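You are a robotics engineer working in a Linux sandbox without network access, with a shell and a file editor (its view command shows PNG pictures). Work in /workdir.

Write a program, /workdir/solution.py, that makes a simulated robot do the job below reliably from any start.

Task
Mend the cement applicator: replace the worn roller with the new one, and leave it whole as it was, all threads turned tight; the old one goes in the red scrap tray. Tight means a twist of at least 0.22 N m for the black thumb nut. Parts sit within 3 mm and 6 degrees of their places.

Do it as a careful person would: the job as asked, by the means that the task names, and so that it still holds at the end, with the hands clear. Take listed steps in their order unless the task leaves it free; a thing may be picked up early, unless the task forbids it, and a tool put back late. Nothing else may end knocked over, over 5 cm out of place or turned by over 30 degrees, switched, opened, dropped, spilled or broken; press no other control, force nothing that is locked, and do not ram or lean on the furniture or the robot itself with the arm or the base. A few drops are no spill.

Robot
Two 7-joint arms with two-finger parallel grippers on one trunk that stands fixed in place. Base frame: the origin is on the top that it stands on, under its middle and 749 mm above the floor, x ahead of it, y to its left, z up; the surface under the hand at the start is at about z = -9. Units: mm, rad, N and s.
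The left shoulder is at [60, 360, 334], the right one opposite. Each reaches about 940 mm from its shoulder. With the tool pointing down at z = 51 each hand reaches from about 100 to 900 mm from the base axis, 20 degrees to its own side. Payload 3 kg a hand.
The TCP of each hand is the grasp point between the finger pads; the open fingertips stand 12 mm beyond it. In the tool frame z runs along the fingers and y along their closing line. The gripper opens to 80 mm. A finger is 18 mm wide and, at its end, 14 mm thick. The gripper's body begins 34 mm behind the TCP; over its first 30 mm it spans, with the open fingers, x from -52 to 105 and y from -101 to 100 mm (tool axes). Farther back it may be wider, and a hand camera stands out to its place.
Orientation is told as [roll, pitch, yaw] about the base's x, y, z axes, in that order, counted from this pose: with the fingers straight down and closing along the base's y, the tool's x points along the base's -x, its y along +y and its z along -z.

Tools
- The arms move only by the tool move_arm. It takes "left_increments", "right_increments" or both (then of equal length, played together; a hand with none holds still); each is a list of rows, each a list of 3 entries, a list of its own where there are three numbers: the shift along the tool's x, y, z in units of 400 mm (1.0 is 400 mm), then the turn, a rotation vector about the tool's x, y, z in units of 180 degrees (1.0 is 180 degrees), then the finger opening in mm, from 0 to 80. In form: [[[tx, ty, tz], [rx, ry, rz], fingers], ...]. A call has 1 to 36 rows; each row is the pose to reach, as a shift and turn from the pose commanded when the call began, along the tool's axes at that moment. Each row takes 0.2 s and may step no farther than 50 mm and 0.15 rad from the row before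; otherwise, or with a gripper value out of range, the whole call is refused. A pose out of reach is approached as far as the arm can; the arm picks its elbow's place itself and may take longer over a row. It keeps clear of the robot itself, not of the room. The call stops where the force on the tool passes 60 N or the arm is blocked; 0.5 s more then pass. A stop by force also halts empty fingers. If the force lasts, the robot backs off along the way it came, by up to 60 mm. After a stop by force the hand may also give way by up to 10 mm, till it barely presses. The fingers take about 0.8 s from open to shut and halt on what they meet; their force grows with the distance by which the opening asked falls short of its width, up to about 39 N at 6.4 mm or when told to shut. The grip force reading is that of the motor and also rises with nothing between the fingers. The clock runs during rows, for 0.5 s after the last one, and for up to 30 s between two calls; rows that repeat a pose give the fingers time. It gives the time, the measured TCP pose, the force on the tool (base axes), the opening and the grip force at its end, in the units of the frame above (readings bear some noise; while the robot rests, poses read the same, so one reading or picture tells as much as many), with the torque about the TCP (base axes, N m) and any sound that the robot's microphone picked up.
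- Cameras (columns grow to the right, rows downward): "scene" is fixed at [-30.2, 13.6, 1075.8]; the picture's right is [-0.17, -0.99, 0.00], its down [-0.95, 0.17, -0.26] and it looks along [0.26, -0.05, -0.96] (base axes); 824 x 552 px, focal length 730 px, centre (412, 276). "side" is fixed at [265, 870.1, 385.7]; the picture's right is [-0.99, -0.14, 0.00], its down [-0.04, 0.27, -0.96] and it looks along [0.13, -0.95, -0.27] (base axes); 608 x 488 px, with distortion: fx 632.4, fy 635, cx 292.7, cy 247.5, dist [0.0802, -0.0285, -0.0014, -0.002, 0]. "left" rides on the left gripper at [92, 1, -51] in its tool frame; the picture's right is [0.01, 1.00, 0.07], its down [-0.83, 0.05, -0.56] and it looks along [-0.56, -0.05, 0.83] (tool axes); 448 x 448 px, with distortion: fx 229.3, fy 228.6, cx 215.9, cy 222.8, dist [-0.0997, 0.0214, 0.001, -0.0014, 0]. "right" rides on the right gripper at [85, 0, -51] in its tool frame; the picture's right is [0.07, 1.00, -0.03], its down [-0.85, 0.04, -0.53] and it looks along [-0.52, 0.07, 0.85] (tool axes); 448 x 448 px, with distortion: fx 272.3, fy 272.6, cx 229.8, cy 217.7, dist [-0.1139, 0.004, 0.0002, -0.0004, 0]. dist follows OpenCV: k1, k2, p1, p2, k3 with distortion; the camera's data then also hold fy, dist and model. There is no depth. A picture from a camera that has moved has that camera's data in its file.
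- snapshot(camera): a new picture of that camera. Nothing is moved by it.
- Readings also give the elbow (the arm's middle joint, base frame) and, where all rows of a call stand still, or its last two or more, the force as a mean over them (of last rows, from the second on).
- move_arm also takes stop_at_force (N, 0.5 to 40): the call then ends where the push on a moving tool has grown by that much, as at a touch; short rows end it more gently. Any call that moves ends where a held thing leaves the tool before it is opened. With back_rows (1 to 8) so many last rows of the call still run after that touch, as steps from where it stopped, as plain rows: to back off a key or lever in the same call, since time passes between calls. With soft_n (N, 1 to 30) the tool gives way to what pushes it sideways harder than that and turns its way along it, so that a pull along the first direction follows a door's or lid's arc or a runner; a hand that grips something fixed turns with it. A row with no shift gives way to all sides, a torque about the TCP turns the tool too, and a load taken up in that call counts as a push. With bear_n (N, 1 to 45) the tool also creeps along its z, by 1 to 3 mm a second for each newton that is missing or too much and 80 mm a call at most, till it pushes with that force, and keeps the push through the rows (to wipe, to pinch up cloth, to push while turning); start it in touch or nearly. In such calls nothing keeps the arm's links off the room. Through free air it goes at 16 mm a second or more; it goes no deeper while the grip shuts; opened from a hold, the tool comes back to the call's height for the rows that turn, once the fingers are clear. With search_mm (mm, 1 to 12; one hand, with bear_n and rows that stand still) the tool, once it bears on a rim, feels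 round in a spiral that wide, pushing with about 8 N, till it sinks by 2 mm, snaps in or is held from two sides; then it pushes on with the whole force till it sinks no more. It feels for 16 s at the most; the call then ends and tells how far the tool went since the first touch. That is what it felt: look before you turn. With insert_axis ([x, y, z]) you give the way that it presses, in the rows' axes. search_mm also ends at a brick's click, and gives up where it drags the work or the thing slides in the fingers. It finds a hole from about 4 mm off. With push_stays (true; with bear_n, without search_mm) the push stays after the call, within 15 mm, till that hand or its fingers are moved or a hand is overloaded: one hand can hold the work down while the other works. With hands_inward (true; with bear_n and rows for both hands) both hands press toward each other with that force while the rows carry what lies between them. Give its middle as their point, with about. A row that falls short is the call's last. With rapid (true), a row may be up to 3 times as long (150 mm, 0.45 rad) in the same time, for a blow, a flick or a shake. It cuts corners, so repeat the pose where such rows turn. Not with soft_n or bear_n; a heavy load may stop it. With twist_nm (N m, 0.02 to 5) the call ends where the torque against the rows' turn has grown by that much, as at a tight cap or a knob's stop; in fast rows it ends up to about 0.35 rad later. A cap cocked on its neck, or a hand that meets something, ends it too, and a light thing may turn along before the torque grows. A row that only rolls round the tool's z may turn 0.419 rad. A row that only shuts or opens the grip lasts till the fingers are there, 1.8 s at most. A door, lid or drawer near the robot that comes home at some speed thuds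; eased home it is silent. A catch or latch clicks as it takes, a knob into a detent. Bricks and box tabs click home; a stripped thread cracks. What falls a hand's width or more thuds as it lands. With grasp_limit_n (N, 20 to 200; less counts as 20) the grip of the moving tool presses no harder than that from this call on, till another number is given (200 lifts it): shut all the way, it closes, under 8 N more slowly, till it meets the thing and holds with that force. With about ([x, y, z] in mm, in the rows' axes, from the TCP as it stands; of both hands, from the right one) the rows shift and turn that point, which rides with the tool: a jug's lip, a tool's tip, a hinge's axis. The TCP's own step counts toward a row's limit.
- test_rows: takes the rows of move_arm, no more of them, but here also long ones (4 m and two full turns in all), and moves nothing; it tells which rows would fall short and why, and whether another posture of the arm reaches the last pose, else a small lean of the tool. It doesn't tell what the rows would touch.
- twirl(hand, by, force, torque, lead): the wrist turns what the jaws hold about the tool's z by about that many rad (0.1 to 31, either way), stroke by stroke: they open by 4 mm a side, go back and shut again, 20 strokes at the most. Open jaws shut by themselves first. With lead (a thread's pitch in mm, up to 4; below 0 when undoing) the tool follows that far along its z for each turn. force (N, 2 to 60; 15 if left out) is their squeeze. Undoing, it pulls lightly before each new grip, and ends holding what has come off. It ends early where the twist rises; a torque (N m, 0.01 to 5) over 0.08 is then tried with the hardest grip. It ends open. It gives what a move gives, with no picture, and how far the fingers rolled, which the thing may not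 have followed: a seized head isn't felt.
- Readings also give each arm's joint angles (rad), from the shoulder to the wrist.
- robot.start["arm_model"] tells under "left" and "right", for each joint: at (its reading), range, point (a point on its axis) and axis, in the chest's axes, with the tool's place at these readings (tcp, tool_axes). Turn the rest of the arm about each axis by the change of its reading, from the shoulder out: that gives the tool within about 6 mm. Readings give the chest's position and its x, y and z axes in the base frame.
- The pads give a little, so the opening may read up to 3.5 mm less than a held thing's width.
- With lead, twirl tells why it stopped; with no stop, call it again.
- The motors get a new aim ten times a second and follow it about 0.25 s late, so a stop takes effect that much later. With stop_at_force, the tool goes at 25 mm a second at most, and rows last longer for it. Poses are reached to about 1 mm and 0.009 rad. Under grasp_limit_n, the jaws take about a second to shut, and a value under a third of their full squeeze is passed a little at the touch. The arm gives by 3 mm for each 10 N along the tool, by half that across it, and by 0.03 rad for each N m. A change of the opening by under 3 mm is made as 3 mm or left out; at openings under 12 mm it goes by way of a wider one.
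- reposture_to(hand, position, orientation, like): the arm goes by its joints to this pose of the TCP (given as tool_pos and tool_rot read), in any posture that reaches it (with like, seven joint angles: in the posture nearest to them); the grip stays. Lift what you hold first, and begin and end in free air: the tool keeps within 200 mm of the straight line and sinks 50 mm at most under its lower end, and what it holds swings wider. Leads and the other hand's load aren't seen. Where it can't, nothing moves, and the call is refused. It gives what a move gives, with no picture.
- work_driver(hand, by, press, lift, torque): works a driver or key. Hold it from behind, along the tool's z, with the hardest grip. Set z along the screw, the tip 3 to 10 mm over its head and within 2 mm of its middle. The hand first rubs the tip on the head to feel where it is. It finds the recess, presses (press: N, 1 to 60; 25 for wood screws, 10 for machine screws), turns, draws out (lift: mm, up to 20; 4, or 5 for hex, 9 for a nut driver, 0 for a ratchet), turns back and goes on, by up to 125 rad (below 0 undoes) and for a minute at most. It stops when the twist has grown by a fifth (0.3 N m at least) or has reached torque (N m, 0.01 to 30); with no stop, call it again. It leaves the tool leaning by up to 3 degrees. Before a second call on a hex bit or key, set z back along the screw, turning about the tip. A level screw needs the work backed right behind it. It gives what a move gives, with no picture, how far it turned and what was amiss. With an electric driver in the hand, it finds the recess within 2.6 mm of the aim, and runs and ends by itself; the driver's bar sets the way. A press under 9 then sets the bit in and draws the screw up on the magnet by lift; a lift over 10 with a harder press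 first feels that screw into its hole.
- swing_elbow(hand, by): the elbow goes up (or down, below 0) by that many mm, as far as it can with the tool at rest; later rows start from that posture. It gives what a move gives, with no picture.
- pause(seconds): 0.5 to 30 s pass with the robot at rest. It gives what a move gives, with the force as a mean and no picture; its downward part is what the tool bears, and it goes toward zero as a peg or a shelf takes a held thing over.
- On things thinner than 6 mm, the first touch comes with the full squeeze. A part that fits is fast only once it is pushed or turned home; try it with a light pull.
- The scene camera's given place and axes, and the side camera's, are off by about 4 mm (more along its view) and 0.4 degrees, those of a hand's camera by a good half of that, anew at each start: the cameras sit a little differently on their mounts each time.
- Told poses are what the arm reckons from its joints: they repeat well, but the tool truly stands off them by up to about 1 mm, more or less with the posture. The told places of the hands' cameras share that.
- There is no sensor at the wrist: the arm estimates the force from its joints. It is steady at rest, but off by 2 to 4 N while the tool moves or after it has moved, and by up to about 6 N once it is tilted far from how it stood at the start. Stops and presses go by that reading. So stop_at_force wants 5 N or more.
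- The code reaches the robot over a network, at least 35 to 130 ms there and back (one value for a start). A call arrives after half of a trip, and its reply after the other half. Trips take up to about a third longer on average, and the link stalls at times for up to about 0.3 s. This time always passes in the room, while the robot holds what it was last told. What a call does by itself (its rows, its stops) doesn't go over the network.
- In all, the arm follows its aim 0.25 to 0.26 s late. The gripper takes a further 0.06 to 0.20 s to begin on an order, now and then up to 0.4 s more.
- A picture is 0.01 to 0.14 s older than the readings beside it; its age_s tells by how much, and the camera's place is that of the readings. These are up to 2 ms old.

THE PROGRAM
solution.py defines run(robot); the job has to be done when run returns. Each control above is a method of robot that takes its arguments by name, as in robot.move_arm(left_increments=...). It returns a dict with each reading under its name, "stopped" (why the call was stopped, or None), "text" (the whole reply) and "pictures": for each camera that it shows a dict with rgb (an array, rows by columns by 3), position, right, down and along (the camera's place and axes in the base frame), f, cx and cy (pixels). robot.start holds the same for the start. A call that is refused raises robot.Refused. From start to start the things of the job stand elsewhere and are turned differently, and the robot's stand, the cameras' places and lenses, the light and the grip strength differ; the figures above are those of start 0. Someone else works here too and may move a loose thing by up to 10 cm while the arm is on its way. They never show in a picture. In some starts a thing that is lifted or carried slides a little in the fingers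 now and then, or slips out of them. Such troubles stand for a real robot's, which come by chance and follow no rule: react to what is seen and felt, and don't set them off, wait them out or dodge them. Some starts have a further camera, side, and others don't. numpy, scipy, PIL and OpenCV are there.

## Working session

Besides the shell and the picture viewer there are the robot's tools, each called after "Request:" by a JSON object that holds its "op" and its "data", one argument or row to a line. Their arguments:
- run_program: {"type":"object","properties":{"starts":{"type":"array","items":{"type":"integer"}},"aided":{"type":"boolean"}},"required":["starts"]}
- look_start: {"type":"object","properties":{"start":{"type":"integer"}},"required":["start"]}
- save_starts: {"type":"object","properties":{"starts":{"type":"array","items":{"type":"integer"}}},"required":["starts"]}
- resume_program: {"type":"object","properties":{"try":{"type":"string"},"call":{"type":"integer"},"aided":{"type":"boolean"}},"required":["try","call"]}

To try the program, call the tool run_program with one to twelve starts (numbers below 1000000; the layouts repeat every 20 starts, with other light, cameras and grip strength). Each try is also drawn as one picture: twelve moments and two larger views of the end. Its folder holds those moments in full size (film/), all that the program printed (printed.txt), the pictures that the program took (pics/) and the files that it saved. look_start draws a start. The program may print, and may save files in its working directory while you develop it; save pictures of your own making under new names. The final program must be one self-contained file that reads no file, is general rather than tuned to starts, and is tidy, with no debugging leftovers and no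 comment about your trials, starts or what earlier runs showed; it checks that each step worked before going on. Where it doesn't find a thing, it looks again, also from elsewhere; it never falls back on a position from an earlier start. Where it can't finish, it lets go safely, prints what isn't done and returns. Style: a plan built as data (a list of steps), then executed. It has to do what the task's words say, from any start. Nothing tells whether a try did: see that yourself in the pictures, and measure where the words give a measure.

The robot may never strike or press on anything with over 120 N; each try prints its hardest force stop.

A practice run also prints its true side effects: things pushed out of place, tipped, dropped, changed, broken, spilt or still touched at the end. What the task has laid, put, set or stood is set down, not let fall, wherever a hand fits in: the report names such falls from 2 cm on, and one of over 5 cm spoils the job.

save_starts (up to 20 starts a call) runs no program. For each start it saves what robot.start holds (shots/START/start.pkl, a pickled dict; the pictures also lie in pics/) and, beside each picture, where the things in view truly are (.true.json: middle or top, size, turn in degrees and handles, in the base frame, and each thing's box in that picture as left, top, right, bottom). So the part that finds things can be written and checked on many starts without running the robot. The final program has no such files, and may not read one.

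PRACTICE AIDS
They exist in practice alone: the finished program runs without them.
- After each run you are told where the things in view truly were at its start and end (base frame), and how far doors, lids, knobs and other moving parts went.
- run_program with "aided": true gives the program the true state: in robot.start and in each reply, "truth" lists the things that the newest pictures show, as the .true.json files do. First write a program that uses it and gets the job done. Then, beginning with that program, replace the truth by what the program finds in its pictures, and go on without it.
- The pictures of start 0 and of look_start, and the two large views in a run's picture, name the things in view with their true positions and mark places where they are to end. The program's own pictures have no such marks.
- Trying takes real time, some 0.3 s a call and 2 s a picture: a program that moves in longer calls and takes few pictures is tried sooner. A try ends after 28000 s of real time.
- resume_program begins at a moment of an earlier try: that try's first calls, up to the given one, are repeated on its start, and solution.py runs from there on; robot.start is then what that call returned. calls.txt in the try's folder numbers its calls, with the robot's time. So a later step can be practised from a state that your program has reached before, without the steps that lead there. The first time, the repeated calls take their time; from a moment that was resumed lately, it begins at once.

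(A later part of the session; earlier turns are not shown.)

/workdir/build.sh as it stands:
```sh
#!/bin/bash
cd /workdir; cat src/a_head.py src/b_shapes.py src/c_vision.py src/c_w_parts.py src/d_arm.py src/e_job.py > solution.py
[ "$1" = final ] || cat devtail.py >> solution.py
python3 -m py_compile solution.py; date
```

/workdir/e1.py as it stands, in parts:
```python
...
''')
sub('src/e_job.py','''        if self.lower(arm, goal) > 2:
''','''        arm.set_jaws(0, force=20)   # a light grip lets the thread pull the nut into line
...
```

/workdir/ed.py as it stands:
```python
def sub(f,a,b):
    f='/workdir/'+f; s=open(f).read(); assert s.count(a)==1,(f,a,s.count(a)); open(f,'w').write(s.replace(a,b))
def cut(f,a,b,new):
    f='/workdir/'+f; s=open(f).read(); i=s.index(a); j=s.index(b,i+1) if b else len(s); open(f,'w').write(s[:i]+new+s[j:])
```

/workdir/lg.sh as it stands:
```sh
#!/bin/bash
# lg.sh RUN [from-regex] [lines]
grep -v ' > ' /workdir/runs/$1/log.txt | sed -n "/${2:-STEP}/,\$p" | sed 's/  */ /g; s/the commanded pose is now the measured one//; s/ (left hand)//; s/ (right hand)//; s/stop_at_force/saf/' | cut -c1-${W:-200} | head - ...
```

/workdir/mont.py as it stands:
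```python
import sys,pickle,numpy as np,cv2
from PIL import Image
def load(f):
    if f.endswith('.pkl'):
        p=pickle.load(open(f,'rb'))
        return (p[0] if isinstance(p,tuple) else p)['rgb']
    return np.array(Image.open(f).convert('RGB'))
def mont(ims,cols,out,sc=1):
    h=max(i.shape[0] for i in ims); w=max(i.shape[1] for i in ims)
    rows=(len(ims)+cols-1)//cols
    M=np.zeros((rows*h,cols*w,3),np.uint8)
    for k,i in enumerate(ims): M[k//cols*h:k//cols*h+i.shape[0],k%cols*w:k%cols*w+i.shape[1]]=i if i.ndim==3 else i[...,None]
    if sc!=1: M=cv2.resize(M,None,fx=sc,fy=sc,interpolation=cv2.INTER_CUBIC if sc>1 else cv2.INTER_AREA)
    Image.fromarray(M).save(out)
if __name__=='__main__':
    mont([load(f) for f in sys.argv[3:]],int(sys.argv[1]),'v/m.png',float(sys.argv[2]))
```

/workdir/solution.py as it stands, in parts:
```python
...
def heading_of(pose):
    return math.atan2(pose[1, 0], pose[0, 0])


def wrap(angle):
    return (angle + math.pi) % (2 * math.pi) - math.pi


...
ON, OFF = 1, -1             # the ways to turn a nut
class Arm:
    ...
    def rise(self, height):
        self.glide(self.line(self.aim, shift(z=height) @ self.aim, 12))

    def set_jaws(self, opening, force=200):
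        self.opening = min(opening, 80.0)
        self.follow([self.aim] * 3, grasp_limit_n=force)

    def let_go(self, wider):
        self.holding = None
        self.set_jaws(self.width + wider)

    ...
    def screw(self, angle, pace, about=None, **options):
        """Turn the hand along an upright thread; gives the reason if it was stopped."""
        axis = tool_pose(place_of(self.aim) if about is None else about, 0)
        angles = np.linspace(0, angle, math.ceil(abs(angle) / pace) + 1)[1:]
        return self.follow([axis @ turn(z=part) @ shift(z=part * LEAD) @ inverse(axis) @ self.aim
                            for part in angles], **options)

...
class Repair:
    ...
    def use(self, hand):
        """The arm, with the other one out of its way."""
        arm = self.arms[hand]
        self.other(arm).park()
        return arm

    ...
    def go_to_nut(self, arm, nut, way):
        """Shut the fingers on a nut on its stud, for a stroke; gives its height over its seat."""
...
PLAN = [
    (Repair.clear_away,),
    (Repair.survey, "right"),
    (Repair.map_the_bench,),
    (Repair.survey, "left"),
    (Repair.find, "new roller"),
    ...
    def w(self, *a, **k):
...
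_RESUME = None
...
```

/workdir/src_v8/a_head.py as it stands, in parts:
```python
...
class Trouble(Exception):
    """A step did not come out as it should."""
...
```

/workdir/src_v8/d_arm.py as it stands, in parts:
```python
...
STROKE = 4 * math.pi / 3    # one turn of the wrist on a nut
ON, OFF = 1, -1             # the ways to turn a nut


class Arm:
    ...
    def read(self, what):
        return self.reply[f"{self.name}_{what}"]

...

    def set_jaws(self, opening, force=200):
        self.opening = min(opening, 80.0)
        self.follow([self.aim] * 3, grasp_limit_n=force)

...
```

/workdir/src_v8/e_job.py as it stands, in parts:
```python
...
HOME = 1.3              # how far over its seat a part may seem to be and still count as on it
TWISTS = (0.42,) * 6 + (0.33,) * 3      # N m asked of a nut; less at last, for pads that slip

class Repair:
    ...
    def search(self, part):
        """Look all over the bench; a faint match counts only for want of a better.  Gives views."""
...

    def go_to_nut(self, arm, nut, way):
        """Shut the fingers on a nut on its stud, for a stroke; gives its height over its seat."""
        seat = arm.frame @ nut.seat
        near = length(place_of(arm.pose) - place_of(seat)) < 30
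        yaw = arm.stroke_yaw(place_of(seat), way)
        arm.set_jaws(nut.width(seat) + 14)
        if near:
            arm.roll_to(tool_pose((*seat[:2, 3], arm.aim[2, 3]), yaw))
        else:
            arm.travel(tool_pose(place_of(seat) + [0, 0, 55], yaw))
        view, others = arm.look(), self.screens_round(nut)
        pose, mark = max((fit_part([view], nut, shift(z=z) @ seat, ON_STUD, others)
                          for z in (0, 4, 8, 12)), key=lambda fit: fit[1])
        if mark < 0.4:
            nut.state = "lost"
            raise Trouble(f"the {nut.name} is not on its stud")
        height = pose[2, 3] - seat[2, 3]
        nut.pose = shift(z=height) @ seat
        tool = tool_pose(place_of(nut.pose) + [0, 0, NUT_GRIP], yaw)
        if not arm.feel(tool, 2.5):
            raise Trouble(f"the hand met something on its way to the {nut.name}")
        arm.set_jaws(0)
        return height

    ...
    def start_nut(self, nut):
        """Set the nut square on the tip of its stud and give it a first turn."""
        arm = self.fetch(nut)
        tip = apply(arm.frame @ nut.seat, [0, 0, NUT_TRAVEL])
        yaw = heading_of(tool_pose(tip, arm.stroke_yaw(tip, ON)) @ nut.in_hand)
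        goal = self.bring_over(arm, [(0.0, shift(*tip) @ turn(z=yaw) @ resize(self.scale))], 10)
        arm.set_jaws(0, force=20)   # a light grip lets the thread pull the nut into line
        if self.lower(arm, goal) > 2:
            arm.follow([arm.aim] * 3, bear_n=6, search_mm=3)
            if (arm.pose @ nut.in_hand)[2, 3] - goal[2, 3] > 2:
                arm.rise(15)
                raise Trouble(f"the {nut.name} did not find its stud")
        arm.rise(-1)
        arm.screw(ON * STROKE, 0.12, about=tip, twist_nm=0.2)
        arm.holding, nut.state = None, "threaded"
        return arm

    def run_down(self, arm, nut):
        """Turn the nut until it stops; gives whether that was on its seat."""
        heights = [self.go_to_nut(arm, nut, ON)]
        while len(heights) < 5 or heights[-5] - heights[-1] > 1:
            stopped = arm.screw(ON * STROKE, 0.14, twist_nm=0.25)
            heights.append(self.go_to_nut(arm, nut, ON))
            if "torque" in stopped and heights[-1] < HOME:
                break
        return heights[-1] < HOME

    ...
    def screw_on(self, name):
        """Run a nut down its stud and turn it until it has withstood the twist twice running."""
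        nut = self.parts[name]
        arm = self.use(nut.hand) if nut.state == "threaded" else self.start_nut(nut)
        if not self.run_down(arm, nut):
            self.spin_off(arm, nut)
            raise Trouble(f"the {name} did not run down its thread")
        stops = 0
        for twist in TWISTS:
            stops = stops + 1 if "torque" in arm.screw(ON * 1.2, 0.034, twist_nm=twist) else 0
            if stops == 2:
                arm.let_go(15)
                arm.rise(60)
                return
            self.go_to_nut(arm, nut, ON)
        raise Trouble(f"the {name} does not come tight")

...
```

```bash
cd /workdir && cat dev.py; cat restail.py; cut -c1-40 runs/025_start68/states.txt; python3 - <<'E'
import glob,re
# per nut: how the run-down and the tightening went in the logged runs
for d in sorted(glob.glob('runs/019_*')+glob.glob('runs/020_*')+glob.glob('runs/025_*')):
    L=open(d+'/log.txt').read().split('\n'); out=''; on=False
    for l in L:
        if 'STEP screw' in l: out+=' || '; on=True
        if 'STEP inspect' in l: on=False
        if not on: continue
        if '< go_to_nut' in l: out+=' %.1f'%float(l.split('go_to_nut')[1].split()[0])
        elif 'twist_nm' in l and 'torque grew' in l: out+='*'+re.search(r'row (\d+)',l)[1]
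        elif '< run_down' in l: out+=' T:'
    print(d[5:].replace('_start','/'),out)
E
```

```text
import pickle,glob,sys,time
for f in sorted(glob.glob('/workdir/src/[a-z]_*.py')): exec(compile(open(f).read(),f,'exec'))
from mont import mont
np.set_printoptions(suppress=True,precision=2,linewidth=170)
def overlay(view,bodies,others=(),sc=3,crop=None,col=(255,0,255),gamma=0.7):
    im=cv2.resize((255*(np.clip(view.rgb,0,255)/255)**gamma).astype(np.uint8),None,fx=sc,fy=sc,interpolation=cv2.INTER_CUBIC)
    for shape,pose in bodies:
        for pr in shape:
            w=apply(pose,pr.edges_seen_from(apply(inverse(pose),view.pose[:3,3]))[0])
            px,ok=view.project(w); ok&=~view.hidden(w,[*bodies,*others])
            for u,v in (px[ok]+0.5)*sc-0.5: im[int(round(v)),int(round(u))]=col; im[int(round(v)),int(round(u))+1]=col
    if crop is not None:
        c=view.project([crop[0]])[0][0]*sc; h=crop[1]*sc
        im=cv2.getRectSubPix(im,(int(2*h),int(2*h)),(round(c[0])+.5,round(c[1])+.5))
    return im
def trueA(T):
    w=[t for t in T if t['name']=='worn roller'][0]; s=w['size'][0]/188
    return shift(w['centre'][0],w['centre'][1],w['centre'][2]-57*s)@turn(z=math.radians(w['yaw']+90)),s
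def load_views(run, only=None):
    f=open(f'/workdir/runs/{run}/views.pkl','rb'); out={}; n=0
    while True:
        try: d=pickle.load(f)
        except EOFError: break
        n+=1
        if only is not None and n > max(only): break
        if only is not None and n not in only: continue
        pic=dict(d['pic']); pic['rgb']=cv2.imdecode(pic['rgb'],1)
        v=View(pic,d['eye'],gripper(d['tool'],d['width']),d['tint']); v.d=d; out[n]=v
    return out


def run(robot):
    robot = _Robot(robot); arm = Arm(robot, 'right'); arm.opening = 0.0
    def flutter(what):
        F = []; stops = []
        for k in range(24):
            s = arm.follow([arm.aim @ turn(z=0.012)]); F.append(arm.read('wrist_force') + arm.read('ft_torque'))
            if s: stops.append(s[30:85])
        F = np.array(F); print(what, arm.read('finger_force'), 'sd', F.std(0), 'max', np.abs(F).max(0), stops)
    flutter('full'); arm.set_jaws(0, force=20); flutter('light'); arm.set_jaws(0); flutter('full again')
    raise SystemExit(1)
0 clear away 800495ac020000000000007d942
2 survey right 800495ac020000000000007d9
20 map the bench 800495c2060000000000007
37 survey left 80049530080000000000007d9
56 find new roller 800495f80800000000000
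69 take off left nut 8004959809000000000
134 take off right nut 800495370a0000000
210 take off right cap 800495cd0a0000000
241 take off left cap 8004956c0b00000000
272 scrap worn roller 8004950b0c00000000
318 seat new roller 800495a30c0000000000
355 seat left cap 800495490d000000000000
391 seat right cap 800495490d00000000000
429 screw on right nut 800495490d0000000
541 screw on left nut 800495520d00000000
687 inspect 800495520d0000000000007d9428
693 clear away 800495520d0000000000007d9
019/21  ||  6.7 5.9 5.3 4.1 3.3 2.5 1.8*24 1.1 T: 0.8 0.6 0.3*16 0.2*4 ||  6.3 5.2 4.5 3.6 2.9 1.9 1.2 0.1*6 0.0 T:*3 0.1*4
019/26  || *9 8.3 7.6 7.0 6.0 5.3 4.5 3.7 3.0*5 2.8 2.2*6 2.0 1.2 0.4*16 -0.0 T:*17 -0.1*3 ||  7.6 7.1*4 7.0 5.9 5.7*12 5.4 4.6*28 3.8 3.0*10 2.6*28 2.0 1.2 0.6*24 0.4 T:*3 0.0*2
019/27  ||  5.0*21 4.8 4.1 3.1 2.5 1.5 0.5*26 -0.0 T:*4 -0.1*13 ||  5.2 4.6 3.8 3.2 2.2 1.3 0.6*16 0.2 T:*10 0.1*11
019/29  ||  7.8*6 8.0 6.8*24 6.2 5.6*4 5.5 4.7 4.0 2.9 2.1 1.2 0.6*29 -0.2 T:*3 -0.2*3 ||  8.4 7.7 6.5 6.2 4.8 4.3 3.5 2.6 1.9 1.0*28 0.5 T:*7 0.4*2
019/30  ||  7.0 6.2 5.4 4.5 3.5 2.8 1.9 1.2 0.3*6 -0.0 T:*8 0.1*7 ||  7.2 6.5 5.4 4.6 4.0 3.1 2.1 1.1 0.2*6 0.3 T:*10 0.3*11
019/32  || *18 6.1*4 5.8 5.0 3.9 3.6 2.7 1.6 0.7*28 0.0 T:*4 -0.2*4 ||  5.6 4.7 3.8 3.1 2.1 1.3 0.5*12 -0.1 T:*5 0.1*12
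019/33  || *6 6.2 6.0 4.8 4.1 3.2 3.0*6 2.3*15 2.2 1.2 0.6*6 0.5 T: 0.1*19 0.0*5 || *13 6.6 5.7 5.0 4.2 3.5 2.6 1.9 1.1*4 1.0 T: 0.8 0.3 0.1*7 0.3*5
019/34  ||  7.2 6.3 5.8 4.9 4.0 2.9 2.2*14 1.9 1.0*4 1.0 T: 0.7 0.7 0.3*36 0.2*14 ||  7.0*4 7.0*7 6.7 5.7*4 6.0*12 5.5 4.8*8 4.4 3.4 2.9*27 1.9*22 1.3 T: 1.4 1.1 0.9 0.6 0.4*12 0.4 0.3*36 -0.1*3
019/35  ||  8.6 7.8 6.9 5.7 5.2 4.0 2.9 2.2*14 2.1 0.8 -0.2*17 -0.4 T:*3 -0.4*3 ||  8.8 7.9 6.7 6.1 5.5 4.5 3.7 2.5 1.6 0.8*30 0.0 T:*3 0.1*2
019/36  ||  8.1 7.2 6.3 5.5 4.7 3.7 2.7 2.1 1.4 0.4*20 0.0 T:*16 0.2*17 ||  8.1 7.4 6.4 5.8 4.9*6 5.0 3.7 3.0 1.8 1.1 0.3*13 0.1 T:*4 0.1*4
019/38  ||  7.3 6.3 5.8 4.9*4 4.7*26 4.2 3.3 2.8 1.4 0.8*30 -0.1 T:*3 0.2*5 || *21 7.8 6.9 6.0*20 5.5 5.0 4.0 3.1*10 2.8*28 2.2 1.1*5 1.1 T: 0.9 1.0 0.5 0.2*26 0.1*6
019/39  ||  7.7 6.7 5.9 5.2 4.2*30 3.5*13 2.7*18 2.4 1.6*29 0.8 T: 0.5 -0.1*13 0.2*3 ||  7.5 6.8 5.8 5.0 4.3 3.4 2.4 1.4 0.5*18 0.3 T:*3 0.3*3
020/40  || *3 8.2 7.7*7 7.4 6.7 5.5 4.9*10 4.9 4.0 3.1*3 3.3*3 3.2*6 2.9*7 2.8 T: 2.7 3.6 4.5 5.3 6.1 7.0 7.9 7.4 6.9*18 6.1 5.4 4.6 3.9 3.0 1.8 1.2 0.4*19 0.0 T:*8 -0.3*10 || *14 8.4 7.5 6.6*25 5.8*26 5.3 4.3 3.6 2.9*3 2.6 1.9 1.3 0.5*6 0.2 T:*6 0.1*5
020/41  ||  5.9 5.3 4.3*5 4.1 3.6 2.8 1.8 1.0 -0.2*4 0.4 T:*6 0.1*5 ||  7.2*6 6.8 6.0 5.2 4.5 3.4 2.8 1.7 1.2*30 0.3 T:*7 0.2*5
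020/42  ||  5.8 5.0 4.1 3.5 2.8 2.0 1.1 0.4*10 0.0 T:*7 0.0*7 ||  5.8 5.1 4.5 3.5 2.6 1.9 1.2 0.4*8 0.1 T:*3 0.1*4
020/43  ||  7.3 6.6*6 6.2 5.4 4.7*7 4.7*2 4.4 3.6 2.8*11 2.2 1.6*12 1.3 T: 0.8 0.8 0.7 0.4*28 -0.1*9 ||  7.1*12 6.8 5.9 5.2 4.2 3.7*10 3.2 2.3 1.6 0.6*26 0.1 T:*3 -0.2*10
020/44  ||  7.4 6.7*15 5.9 5.3 4.6 3.7 3.0 2.2 1.1 0.5*29 0.0 T:*7 0.1*7 ||  7.4 7.0 5.9 5.2 4.4*15 4.0 3.1 2.3 1.8 1.0*26 0.2 T:*20 0.4*3
020/45  ||  6.1 5.4*8 5.4 4.3 3.3*6 3.2 2.1 1.4*4 1.4 0.6*14 0.0 T:*4 0.1*4 ||  5.6 5.1 4.2 3.4 2.1 1.3 0.7*26 -0.2 T:*6 -0.2*4
020/48  || *26 7.8 7.0 6.1*12 6.1 5.2*30 4.3 3.5 2.7 2.1 0.7 0.6*3 0.1 T:*5 0.3*9 ||  7.2 6.4 5.5 4.6 4.0 3.1 2.1 1.6 0.9 0.1*4 -0.4 T:*5 -0.2*5
020/50 
020/51  ||  6.9 6.2 5.4 4.4 4.0 3.2 2.2 1.5 0.7*21 -0.0 T:*10 -0.2*3 || *14 7.7 7.2*22 6.5 5.7 4.6 3.9 3.1 2.3 1.6 0.6*20 0.4 T:*3 0.1*3
020/53  || *4 6.0 5.2 4.6 3.8 2.9*24 2.3 1.3 0.7*5 0.9 T: 0.5 0.1 0.2 -0.4*30 -0.2*3 || *3 6.6*3 6.5 5.7 5.2*6 5.1*6 4.8 4.2 3.4 2.5 2.0 1.1*30 0.2 T:*3 0.2*3
020/55  ||  8.9 8.0 7.2*4 7.2 6.1 5.3*12 4.9*18 4.7*29 3.9*6 3.4 2.7*22 2.1*21 1.5 0.7*16 0.0 T:*4 -0.1*3 ||  9.1 8.4 7.4 6.2 5.6 4.8 3.6 3.0 2.1*7 1.7 0.8*25 0.4 T:*3 0.4*3
020/57  || *6 8.2 7.6 6.5*4 6.7 5.8*30 4.9 3.9*8 3.9*27 3.2 2.2 1.7 0.6*14 0.4 T:*6 0.2*3 || *11 8.0 7.0 6.2 5.6 4.4 3.6 2.8 1.9 1.1 -0.3*13 -0.2 T:*3 -0.1*3
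025/64  ||  7.3 6.5*4 6.4 5.5*13 5.3*16 5.0 4.3 3.5*12 3.0 2.4*7 2.1 1.5 0.7*11 0.4 T: 0.1*12 0.1*13 || *15 7.7 7.3*24 6.8 6.0 5.1 4.4 3.9 3.1 2.4 1.8 0.9*5 0.9 T:*6 0.7*3
025/68  ||  7.3 6.5 5.6 4.8 4.2 3.3 2.2*28 1.9 1.1 -0.0*7 -0.2 T:*7 -0.0*3 ||  7.5*20 6.8 6.2 5.4*22 4.7 4.0 3.1 2.3 1.4*8 1.3*4 1.1 T: 0.8 0.9 0.7 0.4 0.1*14 -0.3*2
```

```bash
cd /workdir && ls *.sh *.py | tr '\n' ' '; cat > tighttail.py <<'E'


def _probe(self, name):
    nut = self.parts[name]; arm = self.use(nut.hand)
    for force, n in ((200, 14), (20, 14), (200, 10)):
        h = self.go_to_nut(arm, nut, ON); arm.set_jaws(0, force=force)
        base = []
        for _ in range(4):
            arm.reply = arm.robot.pause(seconds=0.5); base.append(arm.read('ft_torque')[2])
        T = []; y0 = heading_of(arm.pose)
        for k in range(n):
            arm.screw(0.025, 0.03); T.append((round(wrap(y0 - heading_of(arm.pose)), 3), arm.read('ft_torque')[2]))
            if abs(T[-1][1]) > 0.7: break
        print(name, 'h %.2f' % h, 'grip', arm.read('finger_force'), 'base', base, T)
    self.go_to_nut(arm, nut, ON); print(arm.robot.pause(seconds=1.0)['text']); arm.let_go(15); arm.rise(60)
_run2 = run
def run(robot):
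    PLAN[_RESUME[0]:] = [(_probe, 'left nut'), (_probe, 'right nut')]
    _run2(robot); raise SystemError('test only')
E
cat > res2.py <<'E'
import sys,subprocess
run,step,tail=sys.argv[1:4]
subprocess.run('./build.sh')
L=open(f'runs/{run}/states.txt').read().strip().split('\n')
i=[k for k,l in enumerate(L) if ' '.join(l.split()[1:-1])==step][0]; w=L[i].split()
open('solution.py','a').write(f"\n_RESUME = ({i}, '{w[-1]}', {w[0]})\n"+open(tail).read()); print('call',w[0])
E
python3 res2.py 025_start64 inspect tighttail.py
```

```text
build.sh dev.py devtail.py droptail.py e1.py ed.py ev.sh final_024.py lg.sh lib0.py mont.py nuttail.py restail.py resume.sh solution.py sv.py t_clut.py t_col.py t_diff.py t_draw.py t_eng.py t_find.py t_gr.py t_leaf.py t_leaf2.py t_q.py t_r.py t_shape.py t_spot.py t_srch.py t_stand.py t_tin.py t_tmp.py t_tray.py t_w.py tab.py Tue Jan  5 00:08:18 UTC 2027
call 725
```

Request:
{"op": "resume_program", "data": {
  "try": "025_start64",
  "call": 725,
  "aided": true
}}

```text
start 64: the program crashed; ended at 1791 s after 152 calls; force stops 0; side effects: none; picture: runs/026_start64/film.png
truly, at the start (base frame, mm): new roller middle [236.0, 292.0, 19.0], turned 44.0 degrees; bearing cap middle [339.0, 129.0, 66.0], turned -96.0 degrees; bearing cap middle [325.0, -11.0, 66.0], turned -96.0 degrees; black thumb nut middle [362.0, 127.0, 82.0], turned -96.0 degrees; black thumb nut middle [347.0, -14.0, 82.0], turned 139.0 degrees; worn roller middle [332.0, 59.0, 53.0], turned -96.0 degrees; applicator scrap top [322.0, -232.0, 3.0], turned -94.0 degrees; roller rest middle [442.0, 335.0, 14.0], turned -66.0 degrees; applicator leaflet middle [567.0, 0.0, 130.0], turned -107.0 degrees; sealed thinner tin middle [617.0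, -413.0, 63.0], turned -5.0 degrees; red scrap tray middle [322.0, -232.0, 20.0], turned -94.0 degrees
truly, at the end (base frame, mm): new roller middle [332.0, 60.0, 53.0], turned 84.0 degrees; bearing cap middle [339.0, 129.0, 66.0], turned -96.0 degrees; bearing cap middle [324.0, -11.0, 66.0], turned -96.0 degrees; black thumb nut middle [362.0, 127.0, 82.0], turned -176.0 degrees; black thumb nut middle [347.0, -14.0, 82.0], turned 35.0 degrees; worn roller middle [323.0, -233.0, 23.0], turned -94.0 degrees; applicator scrap top [322.0, -233.0, 3.0], turned -94.0 degrees; applicator leaflet middle [567.0, 0.0, 130.0], turned -107.0 degrees; red scrap tray middle [322.0, -233.0, 20.0], turned -94.0 degrees; waist insert middle [100.0, -155.0, 5.0], turned -100.0 degrees; roller rest middle [442.0, 335.0, 14.0], turned -66.0 degrees
right_tool_pos: [327.4, -619.9, 329.6]
right_tool_rot: [0.001, -0.002, -0.005]
right_wrist_force: [0.1, -0.9, -0.3]
right_mean force: [0.18, -1.2, -0.57]
right_ft_torque: [-0.09, -0.05, -0.11]
right_gripper_width: 40.7
right_finger_force: 0.1
right_joint angles: [-0.513, -0.557, -0.243, 2.608, -0.14, 1.082, -0.648]
right_elbow: [-35.8, -329.0, 645.0]
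chest position: [-0.0, 0.1, 333.9]
chest axes: [[1.0, 0.0, 0.0], [0.0, 1.0, 0.0], [0.0, 0.0, 1.0]]
right nut h -0.04 grip 48.4 base [-0.12, 0.01, -0.08, 0.07] [(0.017, 0.11), (0.04, 0.14), (0.069, 0.03), (0.094, 0.1), (0.12, -0.07), (0.152, -0.1), (0.169, 0.01), (0.199, -0.06), (0.221, -0.08), (0.25, -0.1), (0.275, -0.25), (0.298, -0.38), (0.328, -0.31), (0.354, -0.44)]
right nut h 0.16 grip 16.8 base [-0.22, -0.23, -0.12, -0.24] [(0.014, 0.03), (0.04, -0.01), (0.066, -0.06), (0.091, -0.06), (0.117, -0.12), (0.147, -0.15), (0.168, -0.21), (0.196, -0.26), (0.217, -0.17), (0.25, -0.18), (0.269, -0.28), (0.295, -0.32), (0.32, -0.36), (0.349, -0.35)]
right nut h 0.22 grip 47.6 base [-0.16, -0.29, -0.3, -0.11] [(0.01, 0.1), (0.038, -0.14), (0.066, 0.01), (0.091, -0.1), (0.122, -0.09), (0.146, 0.11), (0.173, -0.05), (0.193, 0.1), (0.22, 0.06), (0.244, -0.03)]
clock: 1787.1
left_tool_pos: [331.7, 619.8, 330.3]
left_tool_rot: [0.002, -0.002, -0.003]
left_wrist_force: [1.5, -1.0, -1.2]
left_mean force: [1.5, -1.04, -1.15]
left_ft_torque: [0.15, 0.16, 0.02]
left_gripper_width: 41.6
left_finger_force: 0.0
left_joint angles: [-0.157, -0.627, -0.555, 2.588, -0.349, 1.129, -0.471]
left_elbow: [-74.1, 383.0, 631.0]
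right_tool_pos: [347.0, -13.5, 89.1]
right_tool_rot: [0.0, 0.005, -2.526]
right_wrist_force: [-0.3, 1.3, -0.2]
right_mean force: [-0.57, 0.83, 0.15]
right_ft_torque: [-0.61, -0.42, -0.15]
right_gripper_width: 27.4
right_finger_force: 47.8
right_joint angles: [0.693, 0.216, 0.169, 2.564, -0.105, 0.361, -2.803]
right_elbow: [164.8, -255.0, 625.1]
chest position: [-0.0, 0.1, 333.9]
chest axes: [[1.0, 0.0, 0.0], [0.0, 1.0, 0.0], [0.0, 0.0, 1.0]]
The applicator is mended, and the worn roller is in the scrap tray.
Traceback (most recent call last):
  File "solution.py", line 1991, in run
    _run2(robot); raise SystemError('test only')
                  ^^^^^^^^^^^^^^^^^^^^^^^^^^^^^^
SystemError: test only
```

```bash
cd /workdir && grep "nut h" runs/026_start64/printed.txt; W=200 ./lg.sh 026_start64 STEP 30; W=220 ./lg.sh 025_start64 'STEP screw on left' 200 | tail -22
```

```text
left nut h -0.25 grip 47.8 base [-0.01, -0.02, 0.0, 0.01] [(0.01, 0.32), (0.033, 0.39), (0.056, 0.39), (0.078, 0.32), (0.099, 0.52), (0.125, 0.58), (0.148, 0.59), (0.174, 0.57), (0.198, 0.66), (0.225, 0.71)]
left nut h 0.31 grip 22.4 base [0.03, 0.04, 0.05, 0.07] [(0.026, 0.09), (0.048, 0.1), (0.071, 0.11), (0.1, 0.12), (0.116, 0.11), (0.153, 0.06), (0.174, 0.2), (0.192, 0.35), (0.214, 0.32), (0.24, 0.35), (0.261, 0.23), (0.289, 0.11), (0.315, 0.21), (0.336, 0.27)]
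left nut h 0.11 grip 47.7 base [-0.06, -0.05, -0.06, -0.04] [(0.016, 0.09), (0.04, 0.0), (0.068, -0.03), (0.091, -0.15), (0.119, -0.08), (0.138, 0.12), (0.157, 0.33), (0.174, 0.59), (0.196, 0.78)]
right nut h -0.04 grip 48.4 base [-0.12, 0.01, -0.08, 0.07] [(0.017, 0.11), (0.04, 0.14), (0.069, 0.03), (0.094, 0.1), (0.12, -0.07), (0.152, -0.1), (0.169, 0.01), (0.199, -0.06), (0.221, -0.08), (0.25, -0.1), (0.275, -0.25), (0.298, -0.38), (0.328, -0.31), (0.354, -0.44)]
right nut h 0.16 grip 16.8 base [-0.22, -0.23, -0.12, -0.24] [(0.014, 0.03), (0.04, -0.01), (0.066, -0.06), (0.091, -0.06), (0.117, -0.12), (0.147, -0.15), (0.168, -0.21), (0.196, -0.26), (0.217, -0.17), (0.25, -0.18), (0.269, -0.28), (0.295, -0.32), (0.32, -0.36), (0.349, -0.35)]
right nut h 0.22 grip 47.6 base [-0.16, -0.29, -0.3, -0.11] [(0.01, 0.1), (0.038, -0.14), (0.066, 0.01), (0.091, -0.1), (0.122, -0.09), (0.146, 0.11), (0.173, -0.05), (0.193, 0.1), (0.22, 0.06), (0.244, -0.03)]
 1593.1 c726 v0 STEP probe left nut cpu 1
 1601.0 c729 v0 # reposture_to {'hand': 'left'} [391.8, 102.2, 419.8] [2.4, 0.2, -0.4] 40.7 j [ 0.61 0.04 -0.01]
 1611.1 c733 v1 < go_to_nut -0.25 [360.62 126.95 81.59] y-5.9 zx0.0 zy0.0 t0 marks n4 max0.87 last0.26 TRUE [362.0, 127.0, 82.0] y-168.0 t0 err [-1.38 -0.05 -0.41]
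 1613.5 c735 v1 # pause {'seconds': 0.5} [327.4, -619.9, 329.6] [0.3, -0.9, -0.6] 40.7 j [-0.51 -0.24 -0.65]
 1614.6 c736 v1 # pause {'seconds': 0.5} [327.4, -619.9, 329.6] [0.3, -0.7, -0.7] 40.7 j [-0.51 -0.24 -0.65]
 1615.7 c737 v1 # pause {'seconds': 0.5} [327.4, -619.9, 329.6] [0.3, -0.9, -0.7] 40.7 j [-0.51 -0.24 -0.65]
 1616.9 c738 v1 # pause {'seconds': 0.5} [327.4, -619.9, 329.6] [0.4, -1.0, -0.8] 40.7 j [-0.51 -0.24 -0.65]
 1633.5 c753 v2 < go_to_nut 0.31 [360.62 126.95 82.14] y-5.9 zx0.0 zy0.0 t0 marks n4 max0.81 last0.13 TRUE [362.0, 127.0, 82.0] y-177.0 t0 err [-1.38 -0.05 0.14]
 1635.9 c755 v2 # pause {'seconds': 0.5} [327.4, -619.9, 329.6] [0.1, -0.9, -0.7] 40.7 j [-0.51 -0.24 -0.65]
 1637.0 c756 v2 # pause {'seconds': 0.5} [327.4, -619.9, 329.6] [0.3, -0.9, -0.5] 40.7 j [-0.51 -0.24 -0.65]
 1638.2 c757 v2 # pause {'seconds': 0.5} [327.4, -619.9, 329.6] [0.3, -0.9, -0.7] 40.7 j [-0.51 -0.24 -0.65]
 1639.3 c758 v2 # pause {'seconds': 0.5} [327.4, -619.9, 329.6] [0.2, -0.8, -0.6] 40.7 j [-0.51 -0.24 -0.65]
 1659.8 c777 v3 < go_to_nut 0.11 [360.62 126.95 81.94] y-5.9 zx0.0 zy0.0 t0 marks n4 max0.85 last0.17 TRUE [362.0, 127.0, 82.0] y-177.0 t0 err [-1.38 -0.05 -0.06]
 1662.1 c779 v3 # pause {'seconds': 0.5} [327.4, -619.9, 329.6] [0.0, -1.4, -0.8] 40.7 j [-0.51 -0.24 -0.65]
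 1663.2 c780 v3 # pause {'seconds': 0.5} [327.4, -619.9, 329.6] [0.1, -1.2, -0.4] 40.7 j [-0.51 -0.24 -0.65]
 1664.4 c781 v3 # pause {'seconds': 0.5} [327.4, -619.9, 329.6] [0.2, -1.4, -0.5] 40.7 j [-0.51 -0.24 -0.65]
 1665.5 c782 v3 # pause {'seconds': 0.5} [327.4, -619.9, 329.6] [0.3, -1.2, -0.6] 40.7 j [-0.51 -0.24 -0.65]
 1681.4 c796 v4 < go_to_nut 0.11 [360.62 126.95 81.95] y-5.9 zx0.0 zy0.0 t0 marks n4 max0.89 last0.17 TRUE [362.0, 127.0, 82.0] y-176.0 t0 err [-1.38 -0.05 -0.05]
 1683.0 c797 v4 # pause {'seconds': 1.0} [327.4, -619.9, 329.6] [0.1, -0.9, -0.3] 40.7 j [-0.51 -0.24 -0.65]
 1686.4 c799 v4 STEP probe right nut cpu 2
 1709.4 c806 v5 < go_to_nut -0.04 [346.77 -13.22 81.66] y-5.8 zx0.0 zy0.0 t0 marks n4 max0.89 last0.29 TRUE [347.0, -14.0, 82.0] y36.0 t0 err [-0.23 0.78 -0.34]
 1711.8 c808 v5 # pause {'seconds': 0.5} [346.9, -13.6, 88.7] [-0.4, -0.2, -0.1] 27.4 j [ 0.7 0.16 -2.81]
 1712.9 c809 v5 # pause {'seconds': 0.5} [346.9, -13.6, 88.7] [-0.8, -1.9, 1.1] 27.4 j [ 0.7 0.16 -2.81]
 1714.0 c810 v5 # pause {'seconds': 0.5} [346.9, -13.6, 88.7] [-0.4, -0.1, -0.6] 27.4 j [ 0.7 0.16 -2.81]
 1715.2 c811 v5 # pause {'seconds': 0.5} [346.9, -13.6, 88.7] [-0.3, -0.7, 0.3] 27.4 j [ 0.7 0.16 -2.81]
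 1736.3 c830 v6 < go_to_nut 0.16 [346.77 -13.22 81.87] y-5.8 zx0.0 zy0.0 t0 marks n4 max0.76 last0.19 TRUE [347.0, -14.0, 82.0] y35.0 t0 err [-0.23 0.78 -0.13]
 1738.6 c832 v6 # pause {'seconds': 0.5} [347.2, -13.4, 89.6] [-1.4, 0.3, -1.9] 27.8 j [ 0.68 0.18 -2.8 ]
 1739.8 c833 v6 # pause {'seconds': 0.5} [347.2, -13.4, 89.6] [-0.9, 0.3, -1.7] 27.8 j [ 0.68 0.18 -2.8 ]
 1740.9 c834 v6 # pause {'seconds': 0.5} [347.2, -13.3, 89.6] [-1.0, 0.2, -1.6] 27.8 j [ 0.68 0.18 -2.8 ]
 1742.0 c835 v6 # pause {'seconds': 0.5} [347.2, -13.3, 89.6] [-1.3, 0.6, -1.9] 27.8 j [ 0.68 0.18 -2.8 ]
 1438.8 c662 v172 < go_to_nut 6.79 [360.62 126.95 88.63] y-5.9 zx0.0 zy0.0 t0 marks n4 max0.71 last0.17 TRUE [362.0, 127.0, 88.0] y-4.0 t0 err [-1.38 -0.05 0.63]
 1455.7 c668 v173 < go_to_nut 5.97 [360.62 126.95 87.81] y-5.9 zx0.0 zy0.0 t0 marks n4 max0.76 last0.16 TRUE [362.0, 127.0, 87.0] y117.0 t0 err [-1.38 -0.05 0.81]
 1470.5 c674 v174 < go_to_nut 5.12 [360.62 126.95 86.96] y-5.9 zx0.0 zy0.0 t0 marks n4 max0.76 last0.11 TRUE [362.0, 127.0, 87.0] y-136.0 t0 err [-1.38 -0.05 -0.04]
 1488.5 c680 v175 < go_to_nut 4.44 [360.62 126.95 86.28] y-5.9 zx0.0 zy0.0 t0 marks n4 max0.75 last0.1 TRUE [362.0, 127.0, 86.0] y-1.0 t0 err [-1.38 -0.05 0.28]
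 1503.5 c686 v176 < go_to_nut 3.86 [360.62 126.95 85.7 ] y-5.9 zx0.0 zy0.0 t0 marks n4 max0.7 last0.14 TRUE [362.0, 127.0, 85.0] y121.0 t0 err [-1.38 -0.05 0.7 ]
 1518.6 c692 v177 < go_to_nut 3.14 [360.62 126.95 84.97] y-5.9 zx0.0 zy0.0 t0 marks n4 max0.68 last0.1 TRUE [362.0, 127.0, 84.0] y-120.0 t0 err [-1.38 -0.05 0.97]
 1533.8 c698 v178 < go_to_nut 2.43 [360.62 126.95 84.27] y-5.9 zx0.0 zy0.0 t0 marks n4 max0.7 last0.09 TRUE [362.0, 127.0, 83.0] y-1.0 t0 err [-1.38 -0.05 1.27]
 1548.8 c704 v179 < go_to_nut 1.84 [360.62 126.95 83.68] y-5.9 zx0.0 zy0.0 t0 marks n4 max0.71 last0.15 TRUE [362.0, 127.0, 83.0] y123.0 t0 err [-1.38 -0.05 0.68]
 1567.2 c710 v180 < go_to_nut 0.94 [360.62 126.95 82.78] y-5.9 zx0.0 zy0.0 t0 marks n4 max0.77 last0.08 TRUE [362.0, 127.0, 82.0] y-117.0 t0 err [-1.38 -0.05 0.78]
 1569.2 c711 v180 # move_arm {'twist_nm': 0.25} stopped in row 5: the torque grew by the amount asked;  [359.9, 127.6, 89.3] [0.7, 0.0, -1.0] 25.5 j [-0.93 1.81 -0.11]
 1577.1 c716 v181 < go_to_nut 0.92 [360.62 126.95 82.76] y-5.9 zx0.0 zy0.0 t0 marks n4 max0.75 last0.1 TRUE [362.0, 127.0, 82.0] y-157.0 t0 err [-1.38 -0.05 0.76]
 1577.1 c716 v181 < run_down True 
 1579.4 c717 v181 # move_arm {'twist_nm': 0.42} stopped in row 6: the torque grew by the amount asked;  [360.3, 126.8, 89.2] [0.1, 0.7, -2.1] 26.5 j [-0.91 1.8 0.34]
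 1587.2 c722 v182 < go_to_nut 0.71 [360.62 126.95 82.55] y-5.9 zx0.0 zy0.0 t0 marks n4 max0.76 last0.12 TRUE [362.0, 127.0, 82.0] y-166.0 t0 err [-1.38 -0.05 0.55]
 1588.5 c723 v182 # move_arm {'twist_nm': 0.42} stopped in row 3: the torque grew by the amount asked;  [360.4, 126.6, 88.7] [0.7, 0.6, 0.5] 25.5 j [-0.9 1.8 0.44]
 1591.9 c725 v182 STEP inspect cpu 71
 1599.0 c727 v182 # reposture_to {'hand': 'left'} [392.1, 101.7, 419.9] [0.5, 0.1, 0.6] 79.6 j [ 0.61 0.04 -0.01]
 1607.0 c733 v185 < check_seat . (0.00,0.00) marks n1 max0.89 last0.89 TRUE [332.0, 60.0, 53.0] y84.0 t11 err [-1.15 -0.93 -0.05]
 1607.0 c733 v185 < check_seat . (0.00,0.00) marks n1 max0.89 last0.89 TRUE [339.0, 129.0, 66.0] y-96.0 t0 err [-0.87 0.28 0.35]
 1607.0 c733 v185 < check_seat . (0.00,0.00) marks n1 max0.84 last0.84 TRUE [324.0, -11.0, 66.0] y-96.0 t0 err [-0.42 -0.15 0.35]
 1607.0 c733 v185 STEP clear away cpu 71
 1613.1 c734 v185 END
```

```bash
cd /workdir && python3 - <<'E'
from ed import *
sub('src/e_job.py','TWISTS = (0.42,) * 6 + (0.33,) * 3      # N m','TWISTS = (0.42,) * 11 + (0.33,) * 5     # N m')
sub('src/e_job.py','def go_to_nut(self, arm, nut, way):','def go_to_nut(self, arm, nut, way, grip=FIRM):')
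sub('src/e_job.py','''        arm.set_jaws(0)
        return height''','''        arm.set_jaws(0, grip)
        return height''')
sub('src/e_job.py','''        arm.set_jaws(0, force=20)   # a light grip lets the thread pull the nut into line
''','''        arm.set_jaws(0, LIGHT)
''')
cut('src/e_job.py','''        heights = [self.go_to_nut(arm, nut, ON)]''','''            if "torque" in stopped and heights''','''        heights = [self.go_to_nut(arm, nut, ON, LIGHT)]
        while len(heights) < 7 or heights[-7] - heights[-1] > 1:
            stopped = arm.screw(ON * STROKE, 0.14, twist_nm=0.25)
            heights.append(self.go_to_nut(arm, nut, ON, LIGHT))
''')
cut('src/e_job.py','''        stops = 0
        for twist in TWISTS:''','''        raise Trouble(f"the {name} does not come tight")''','''        stops = 0
        for twist in TWISTS:
            self.go_to_nut(arm, nut, ON)
            stops = stops + 1 if "torque" in arm.screw(ON * 1.2, 0.034, twist_nm=twist) else 0
            if stops == 3:
                arm.let_go(15)
                arm.rise(60)
                return
''')
sub('src/e_job.py','turn it until it has withstood the twist twice running.','turn it until it has borne the twist thrice running.')
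sub('src/d_arm.py','''ON, OFF = 1, -1             # the ways to turn a nut
''','''ON, OFF = 1, -1             # the ways to turn a nut
FIRM, LIGHT = 200, 20       # limits of the grip, N; a light one lets a thread pull its nut in line
''')
sub('src/d_arm.py','''    def set_jaws(self, opening, force=200):''','''    def set_jaws(self, opening, grip=FIRM):''')
sub('src/d_arm.py','grasp_limit_n=force','grasp_limit_n=grip')
E
cat > t_nut.py <<'E'
import glob,re,sys
for d in sorted(sum([glob.glob(f'runs/{r}_*') for r in sys.argv[1:]],[])):
    L=open(d+'/log.txt').read().split('\n'); out=''; on=False
    for l in L:
        if 'STEP screw' in l: out+=' || '; on=True
        if 'STEP inspect' in l: on=False
        if not on: continue
        if '< go_to_nut' in l: out+=' %.1f'%float(l.split('go_to_nut')[1].split()[0])+('(%s)'%re.findall(r'TRUE.* y(-?\d+)',l)[0] if 'T:' in out.split('||')[-1] and 'TRUE' in l else '')
        elif 'twist_nm' in l and 'torque grew' in l: out+='*'+re.search(r'row (\d+)',l)[1]
        elif 'limit at' in l: out+='!F'+re.search(r'limit at (\d+)',l)[1]
        elif '< run_down' in l: out+=' T:'
    print(d[5:].replace('_start','/'),out)
E
echo > notail.py; python3 res2.py 025_start68 "screw on right nut" notail.py
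```

```text
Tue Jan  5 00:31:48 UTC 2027
call 429
```

Request:
{"op": "resume_program", "data": {
  "try": "025_start68",
  "call": 429,
  "aided": true
}}

```text
start 68: the program ran to its end; ended at 1538 s after 286 calls; force stops 0; side effects: none; picture: runs/027_start68/film.png
truly, at the start (base frame, mm): new roller middle [381.0, 295.0, 21.0], turned -16.0 degrees; bearing cap middle [312.0, 32.0, 67.0], turned -93.0 degrees; bearing cap middle [305.0, -114.0, 67.0], turned -93.0 degrees; black thumb nut middle [335.0, 31.0, 86.0], turned -12.0 degrees; black thumb nut middle [329.0, -115.0, 84.0], turned -10.0 degrees; worn roller middle [309.0, -41.0, 53.0], turned -93.0 degrees; applicator scrap top [320.0, -330.0, 0.0], turned -105.0 degrees; applicator leaflet middle [577.0, -126.0, 129.0], turned -103.0 degrees; sealed thinner tin middle [607.0, -583.0, 59.0], turned 44.0 degrees; red scrap tray middle [320.0, -330.0, 16.0], turned -105.0 degrees
truly, at the end (base frame, mm): new roller middle [309.0, -40.0, 53.0], turned -92.0 degrees; bearing cap middle [311.0, 33.0, 67.0], turned -92.0 degrees; bearing cap middle [305.0, -114.0, 67.0], turned -93.0 degrees; black thumb nut middle [335.0, 31.0, 83.0], turned -61.0 degrees; black thumb nut middle [329.0, -115.0, 83.0], turned -85.0 degrees; worn roller middle [325.0, -331.0, 21.0], turned -105.0 degrees; applicator scrap top [320.0, -330.0, 0.0], turned -105.0 degrees; sealed thinner tin middle [607.0, -583.0, 59.0], turned 44.0 degrees; red scrap tray middle [320.0, -330.0, 16.0], turned -105.0 degrees; roller rest middle [309.0, 318.0, 13.0], turned -98.0 degrees
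The applicator is mended, and the worn roller is in the scrap tray.
```

```bash
cd /workdir && python3 t_nut.py 025 027
```

```text
025/64  ||  7.3 6.5*4 6.4 5.5*13 5.3*16 5.0 4.3 3.5*12 3.0 2.4*7 2.1 1.5 0.7*11 0.4 T: 0.1(62)*12 0.1(36)*13 || *15 7.7 7.3*24 6.8 6.0 5.1 4.4 3.9 3.1 2.4 1.8 0.9*5 0.9 T:*6 0.7(-166)*3
025/68  ||  7.3 6.5 5.6 4.8 4.2 3.3 2.2*28 1.9 1.1 -0.0*7 -0.2 T:*7 -0.0(-78)*3 ||  7.5*20 6.8 6.2 5.4*22 4.7 4.0 3.1 2.3 1.4*8 1.3*4 1.1 T: 0.8(-120) 0.9(170) 0.7(102) 0.4(32) 0.1(-36)*14 -0.3(-62)*2
027/68  ||  7.3 6.6 5.8 4.9 4.0 3.5 2.4 1.6 0.8 -0.2*6 -0.1 T: -0.1(-71)*4 -0.1(-75)*7 -0.3(-85)*2 || *35 7.4 6.6*25 6.1*10 5.9*3 5.5*7 5.7 4.7 3.8 2.9*30 2.2*4 2.2*22 1.5*5 1.5*4 1.4 0.5*29 -0.0 T: 0.1(-53)*3 -0.0(-55)*3 -0.0(-57)*4
```

```bash
cd /workdir && cat > airtail.py <<'E'


def _probe(self, name):
    nut = self.parts[name]; arm = self.start_nut(nut); out = []
    seat = arm.frame @ nut.seat
    def row(s): return s and arm.reply['text'].split('stopped in row ')[1].split()[0]
    for pace, tw, ang in ((0.14, 0.25, STROKE), (0.14, 0.15, STROKE), (0.14, 0.08, STROKE), (0.034, 0.15, 1.2), (0.034, 0.08, 1.2)):
        r = []
        for _ in range(3):
            self.go_to_nut(arm, nut, ON); arm.set_jaws(45); r.append(row(arm.screw(ang, pace, twist_nm=tw)))
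        out.append(f'air {pace} {tw} {r}')
    for grip in (FIRM, LIGHT, FIRM, LIGHT):
        h = self.go_to_nut(arm, nut, ON, grip); T = []
        for k in range(30):
            arm.screw(0.14, 0.14); T.append(arm.read('ft_torque')[2:] + arm.read('wrist_force'))
        T = np.array(T); out.append(f'grip {grip} h {h:.1f} tz {T[:,0]} Fmax {np.abs(T[:,1:]).max(0)}')
    print('\n'.join(out))
_run2 = run
def run(robot):
    PLAN[_RESUME[0]:] = [(_probe, 'left nut')]
    _run2(robot); raise SystemExit(1)
E
python3 res2.py 025_start68 "screw on left nut" airtail.py
```

```text
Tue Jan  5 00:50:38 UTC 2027
call 541
```

Request:
{"op": "resume_program", "data": {
  "try": "025_start68",
  "call": 541,
  "aided": true
}}

```text
start 68: the program crashed; ended at 1585 s after 287 calls; force stops 0; side effects: applicator nut is still touched; picture: runs/028_start68/film.png
truly, at the start (base frame, mm): new roller middle [381.0, 295.0, 21.0], turned -16.0 degrees; bearing cap middle [312.0, 32.0, 67.0], turned -93.0 degrees; bearing cap middle [305.0, -114.0, 67.0], turned -93.0 degrees; black thumb nut middle [335.0, 31.0, 86.0], turned -12.0 degrees; black thumb nut middle [329.0, -115.0, 84.0], turned -10.0 degrees; worn roller middle [309.0, -41.0, 53.0], turned -93.0 degrees; applicator scrap top [320.0, -330.0, 0.0], turned -105.0 degrees; applicator leaflet middle [577.0, -126.0, 129.0], turned -103.0 degrees; sealed thinner tin middle [607.0, -583.0, 59.0], turned 44.0 degrees; red scrap tray middle [320.0, -330.0, 16.0], turned -105.0 degrees
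truly, at the end (base frame, mm): new roller middle [309.0, -40.0, 53.0], turned -92.0 degrees; bearing cap middle [311.0, 33.0, 67.0], turned -92.0 degrees; bearing cap middle [305.0, -114.0, 67.0], turned -93.0 degrees; black thumb nut middle [335.0, 31.0, 87.0], turned 104.0 degrees; black thumb nut middle [329.0, -115.0, 83.0], turned -80.0 degrees; worn roller middle [325.0, -331.0, 21.0], turned -105.0 degrees; applicator scrap top [320.0, -330.0, 0.0], turned -105.0 degrees; applicator leaflet middle [577.0, -126.0, 129.0], turned -103.0 degrees; roller rest middle [309.0, 318.0, 13.0], turned -98.0 degrees; waist insert middle [103.0, -234.0, 3.0], turned -130.0 degrees; red scrap tray middle [320.0, -330.0, 16.0], turned -105.0 degrees; sealed thinner tin middle [607.0, -583.0, 59.0], turned 44.0 degrees
air 0.14 0.25 ['25', '8', '']
air 0.14 0.15 ['4', '3', '9']
air 0.14 0.08 ['3', '3', '2']
air 0.034 0.15 ['', '12', '14']
air 0.034 0.08 ['7', '13', '5']
grip 200 h 7.5 tz [-0.25 -0.14 -0.12 -0.08  0.08  0.15 -0.1   0.04 -0.08 -0.06 -0.04 -0.12 -0.12  0.01  0.01  0.05  0.03 -0.03 -0.04 -0.23 -0.18 -0.13 -0.2  -0.29 -0.28 -0.07 -0.02  0.02 -0.01  0.04] Fmax [4.8 3.1 4.2]
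grip 20 h 6.6 tz [-0.14  0.01 -0.04 -0.18  0.08  0.03  0.03 -0.14 -0.06 -0.23 -0.03 -0.23 -0.04 -0.2  -0.22 -0.02  0.03 -0.15 -0.23 -0.21 -0.05 -0.07  0.07 -0.1   0.15 -0.05 -0.13 -0.17 -0.21 -0.11] Fmax [3.9 2.3 2.6]
grip 200 h 5.7 tz [-0.15 -0.23 -0.3  -0.33 -0.28 -0.25 -0.23 -0.06  0.04  0.02 -0.2  -0.17 -0.14 -0.08  0.1   0.08  0.04 -0.15  0.11  0.07  0.04 -0.02 -0.2  -0.12  0.1   0.16 -0.02 -0.09 -0.08 -0.08] Fmax [4.7 5.6 2.8]
grip 20 h 5.1 tz [-0.19 -0.15 -0.15 -0.06 -0.21 -0.11 -0.33 -0.25 -0.09 -0.16 -0.14 -0.25 -0.34  0.   -0.24 -0.08  0.11  0.09 -0.07 -0.07 -0.04 -0.03 -0.1  -0.17 -0.2  -0.24 -0.13  0.    0.1  -0.09] Fmax [5.1 3.1 3.4]
The applicator is mended, and the worn roller is in the scrap tray.
```

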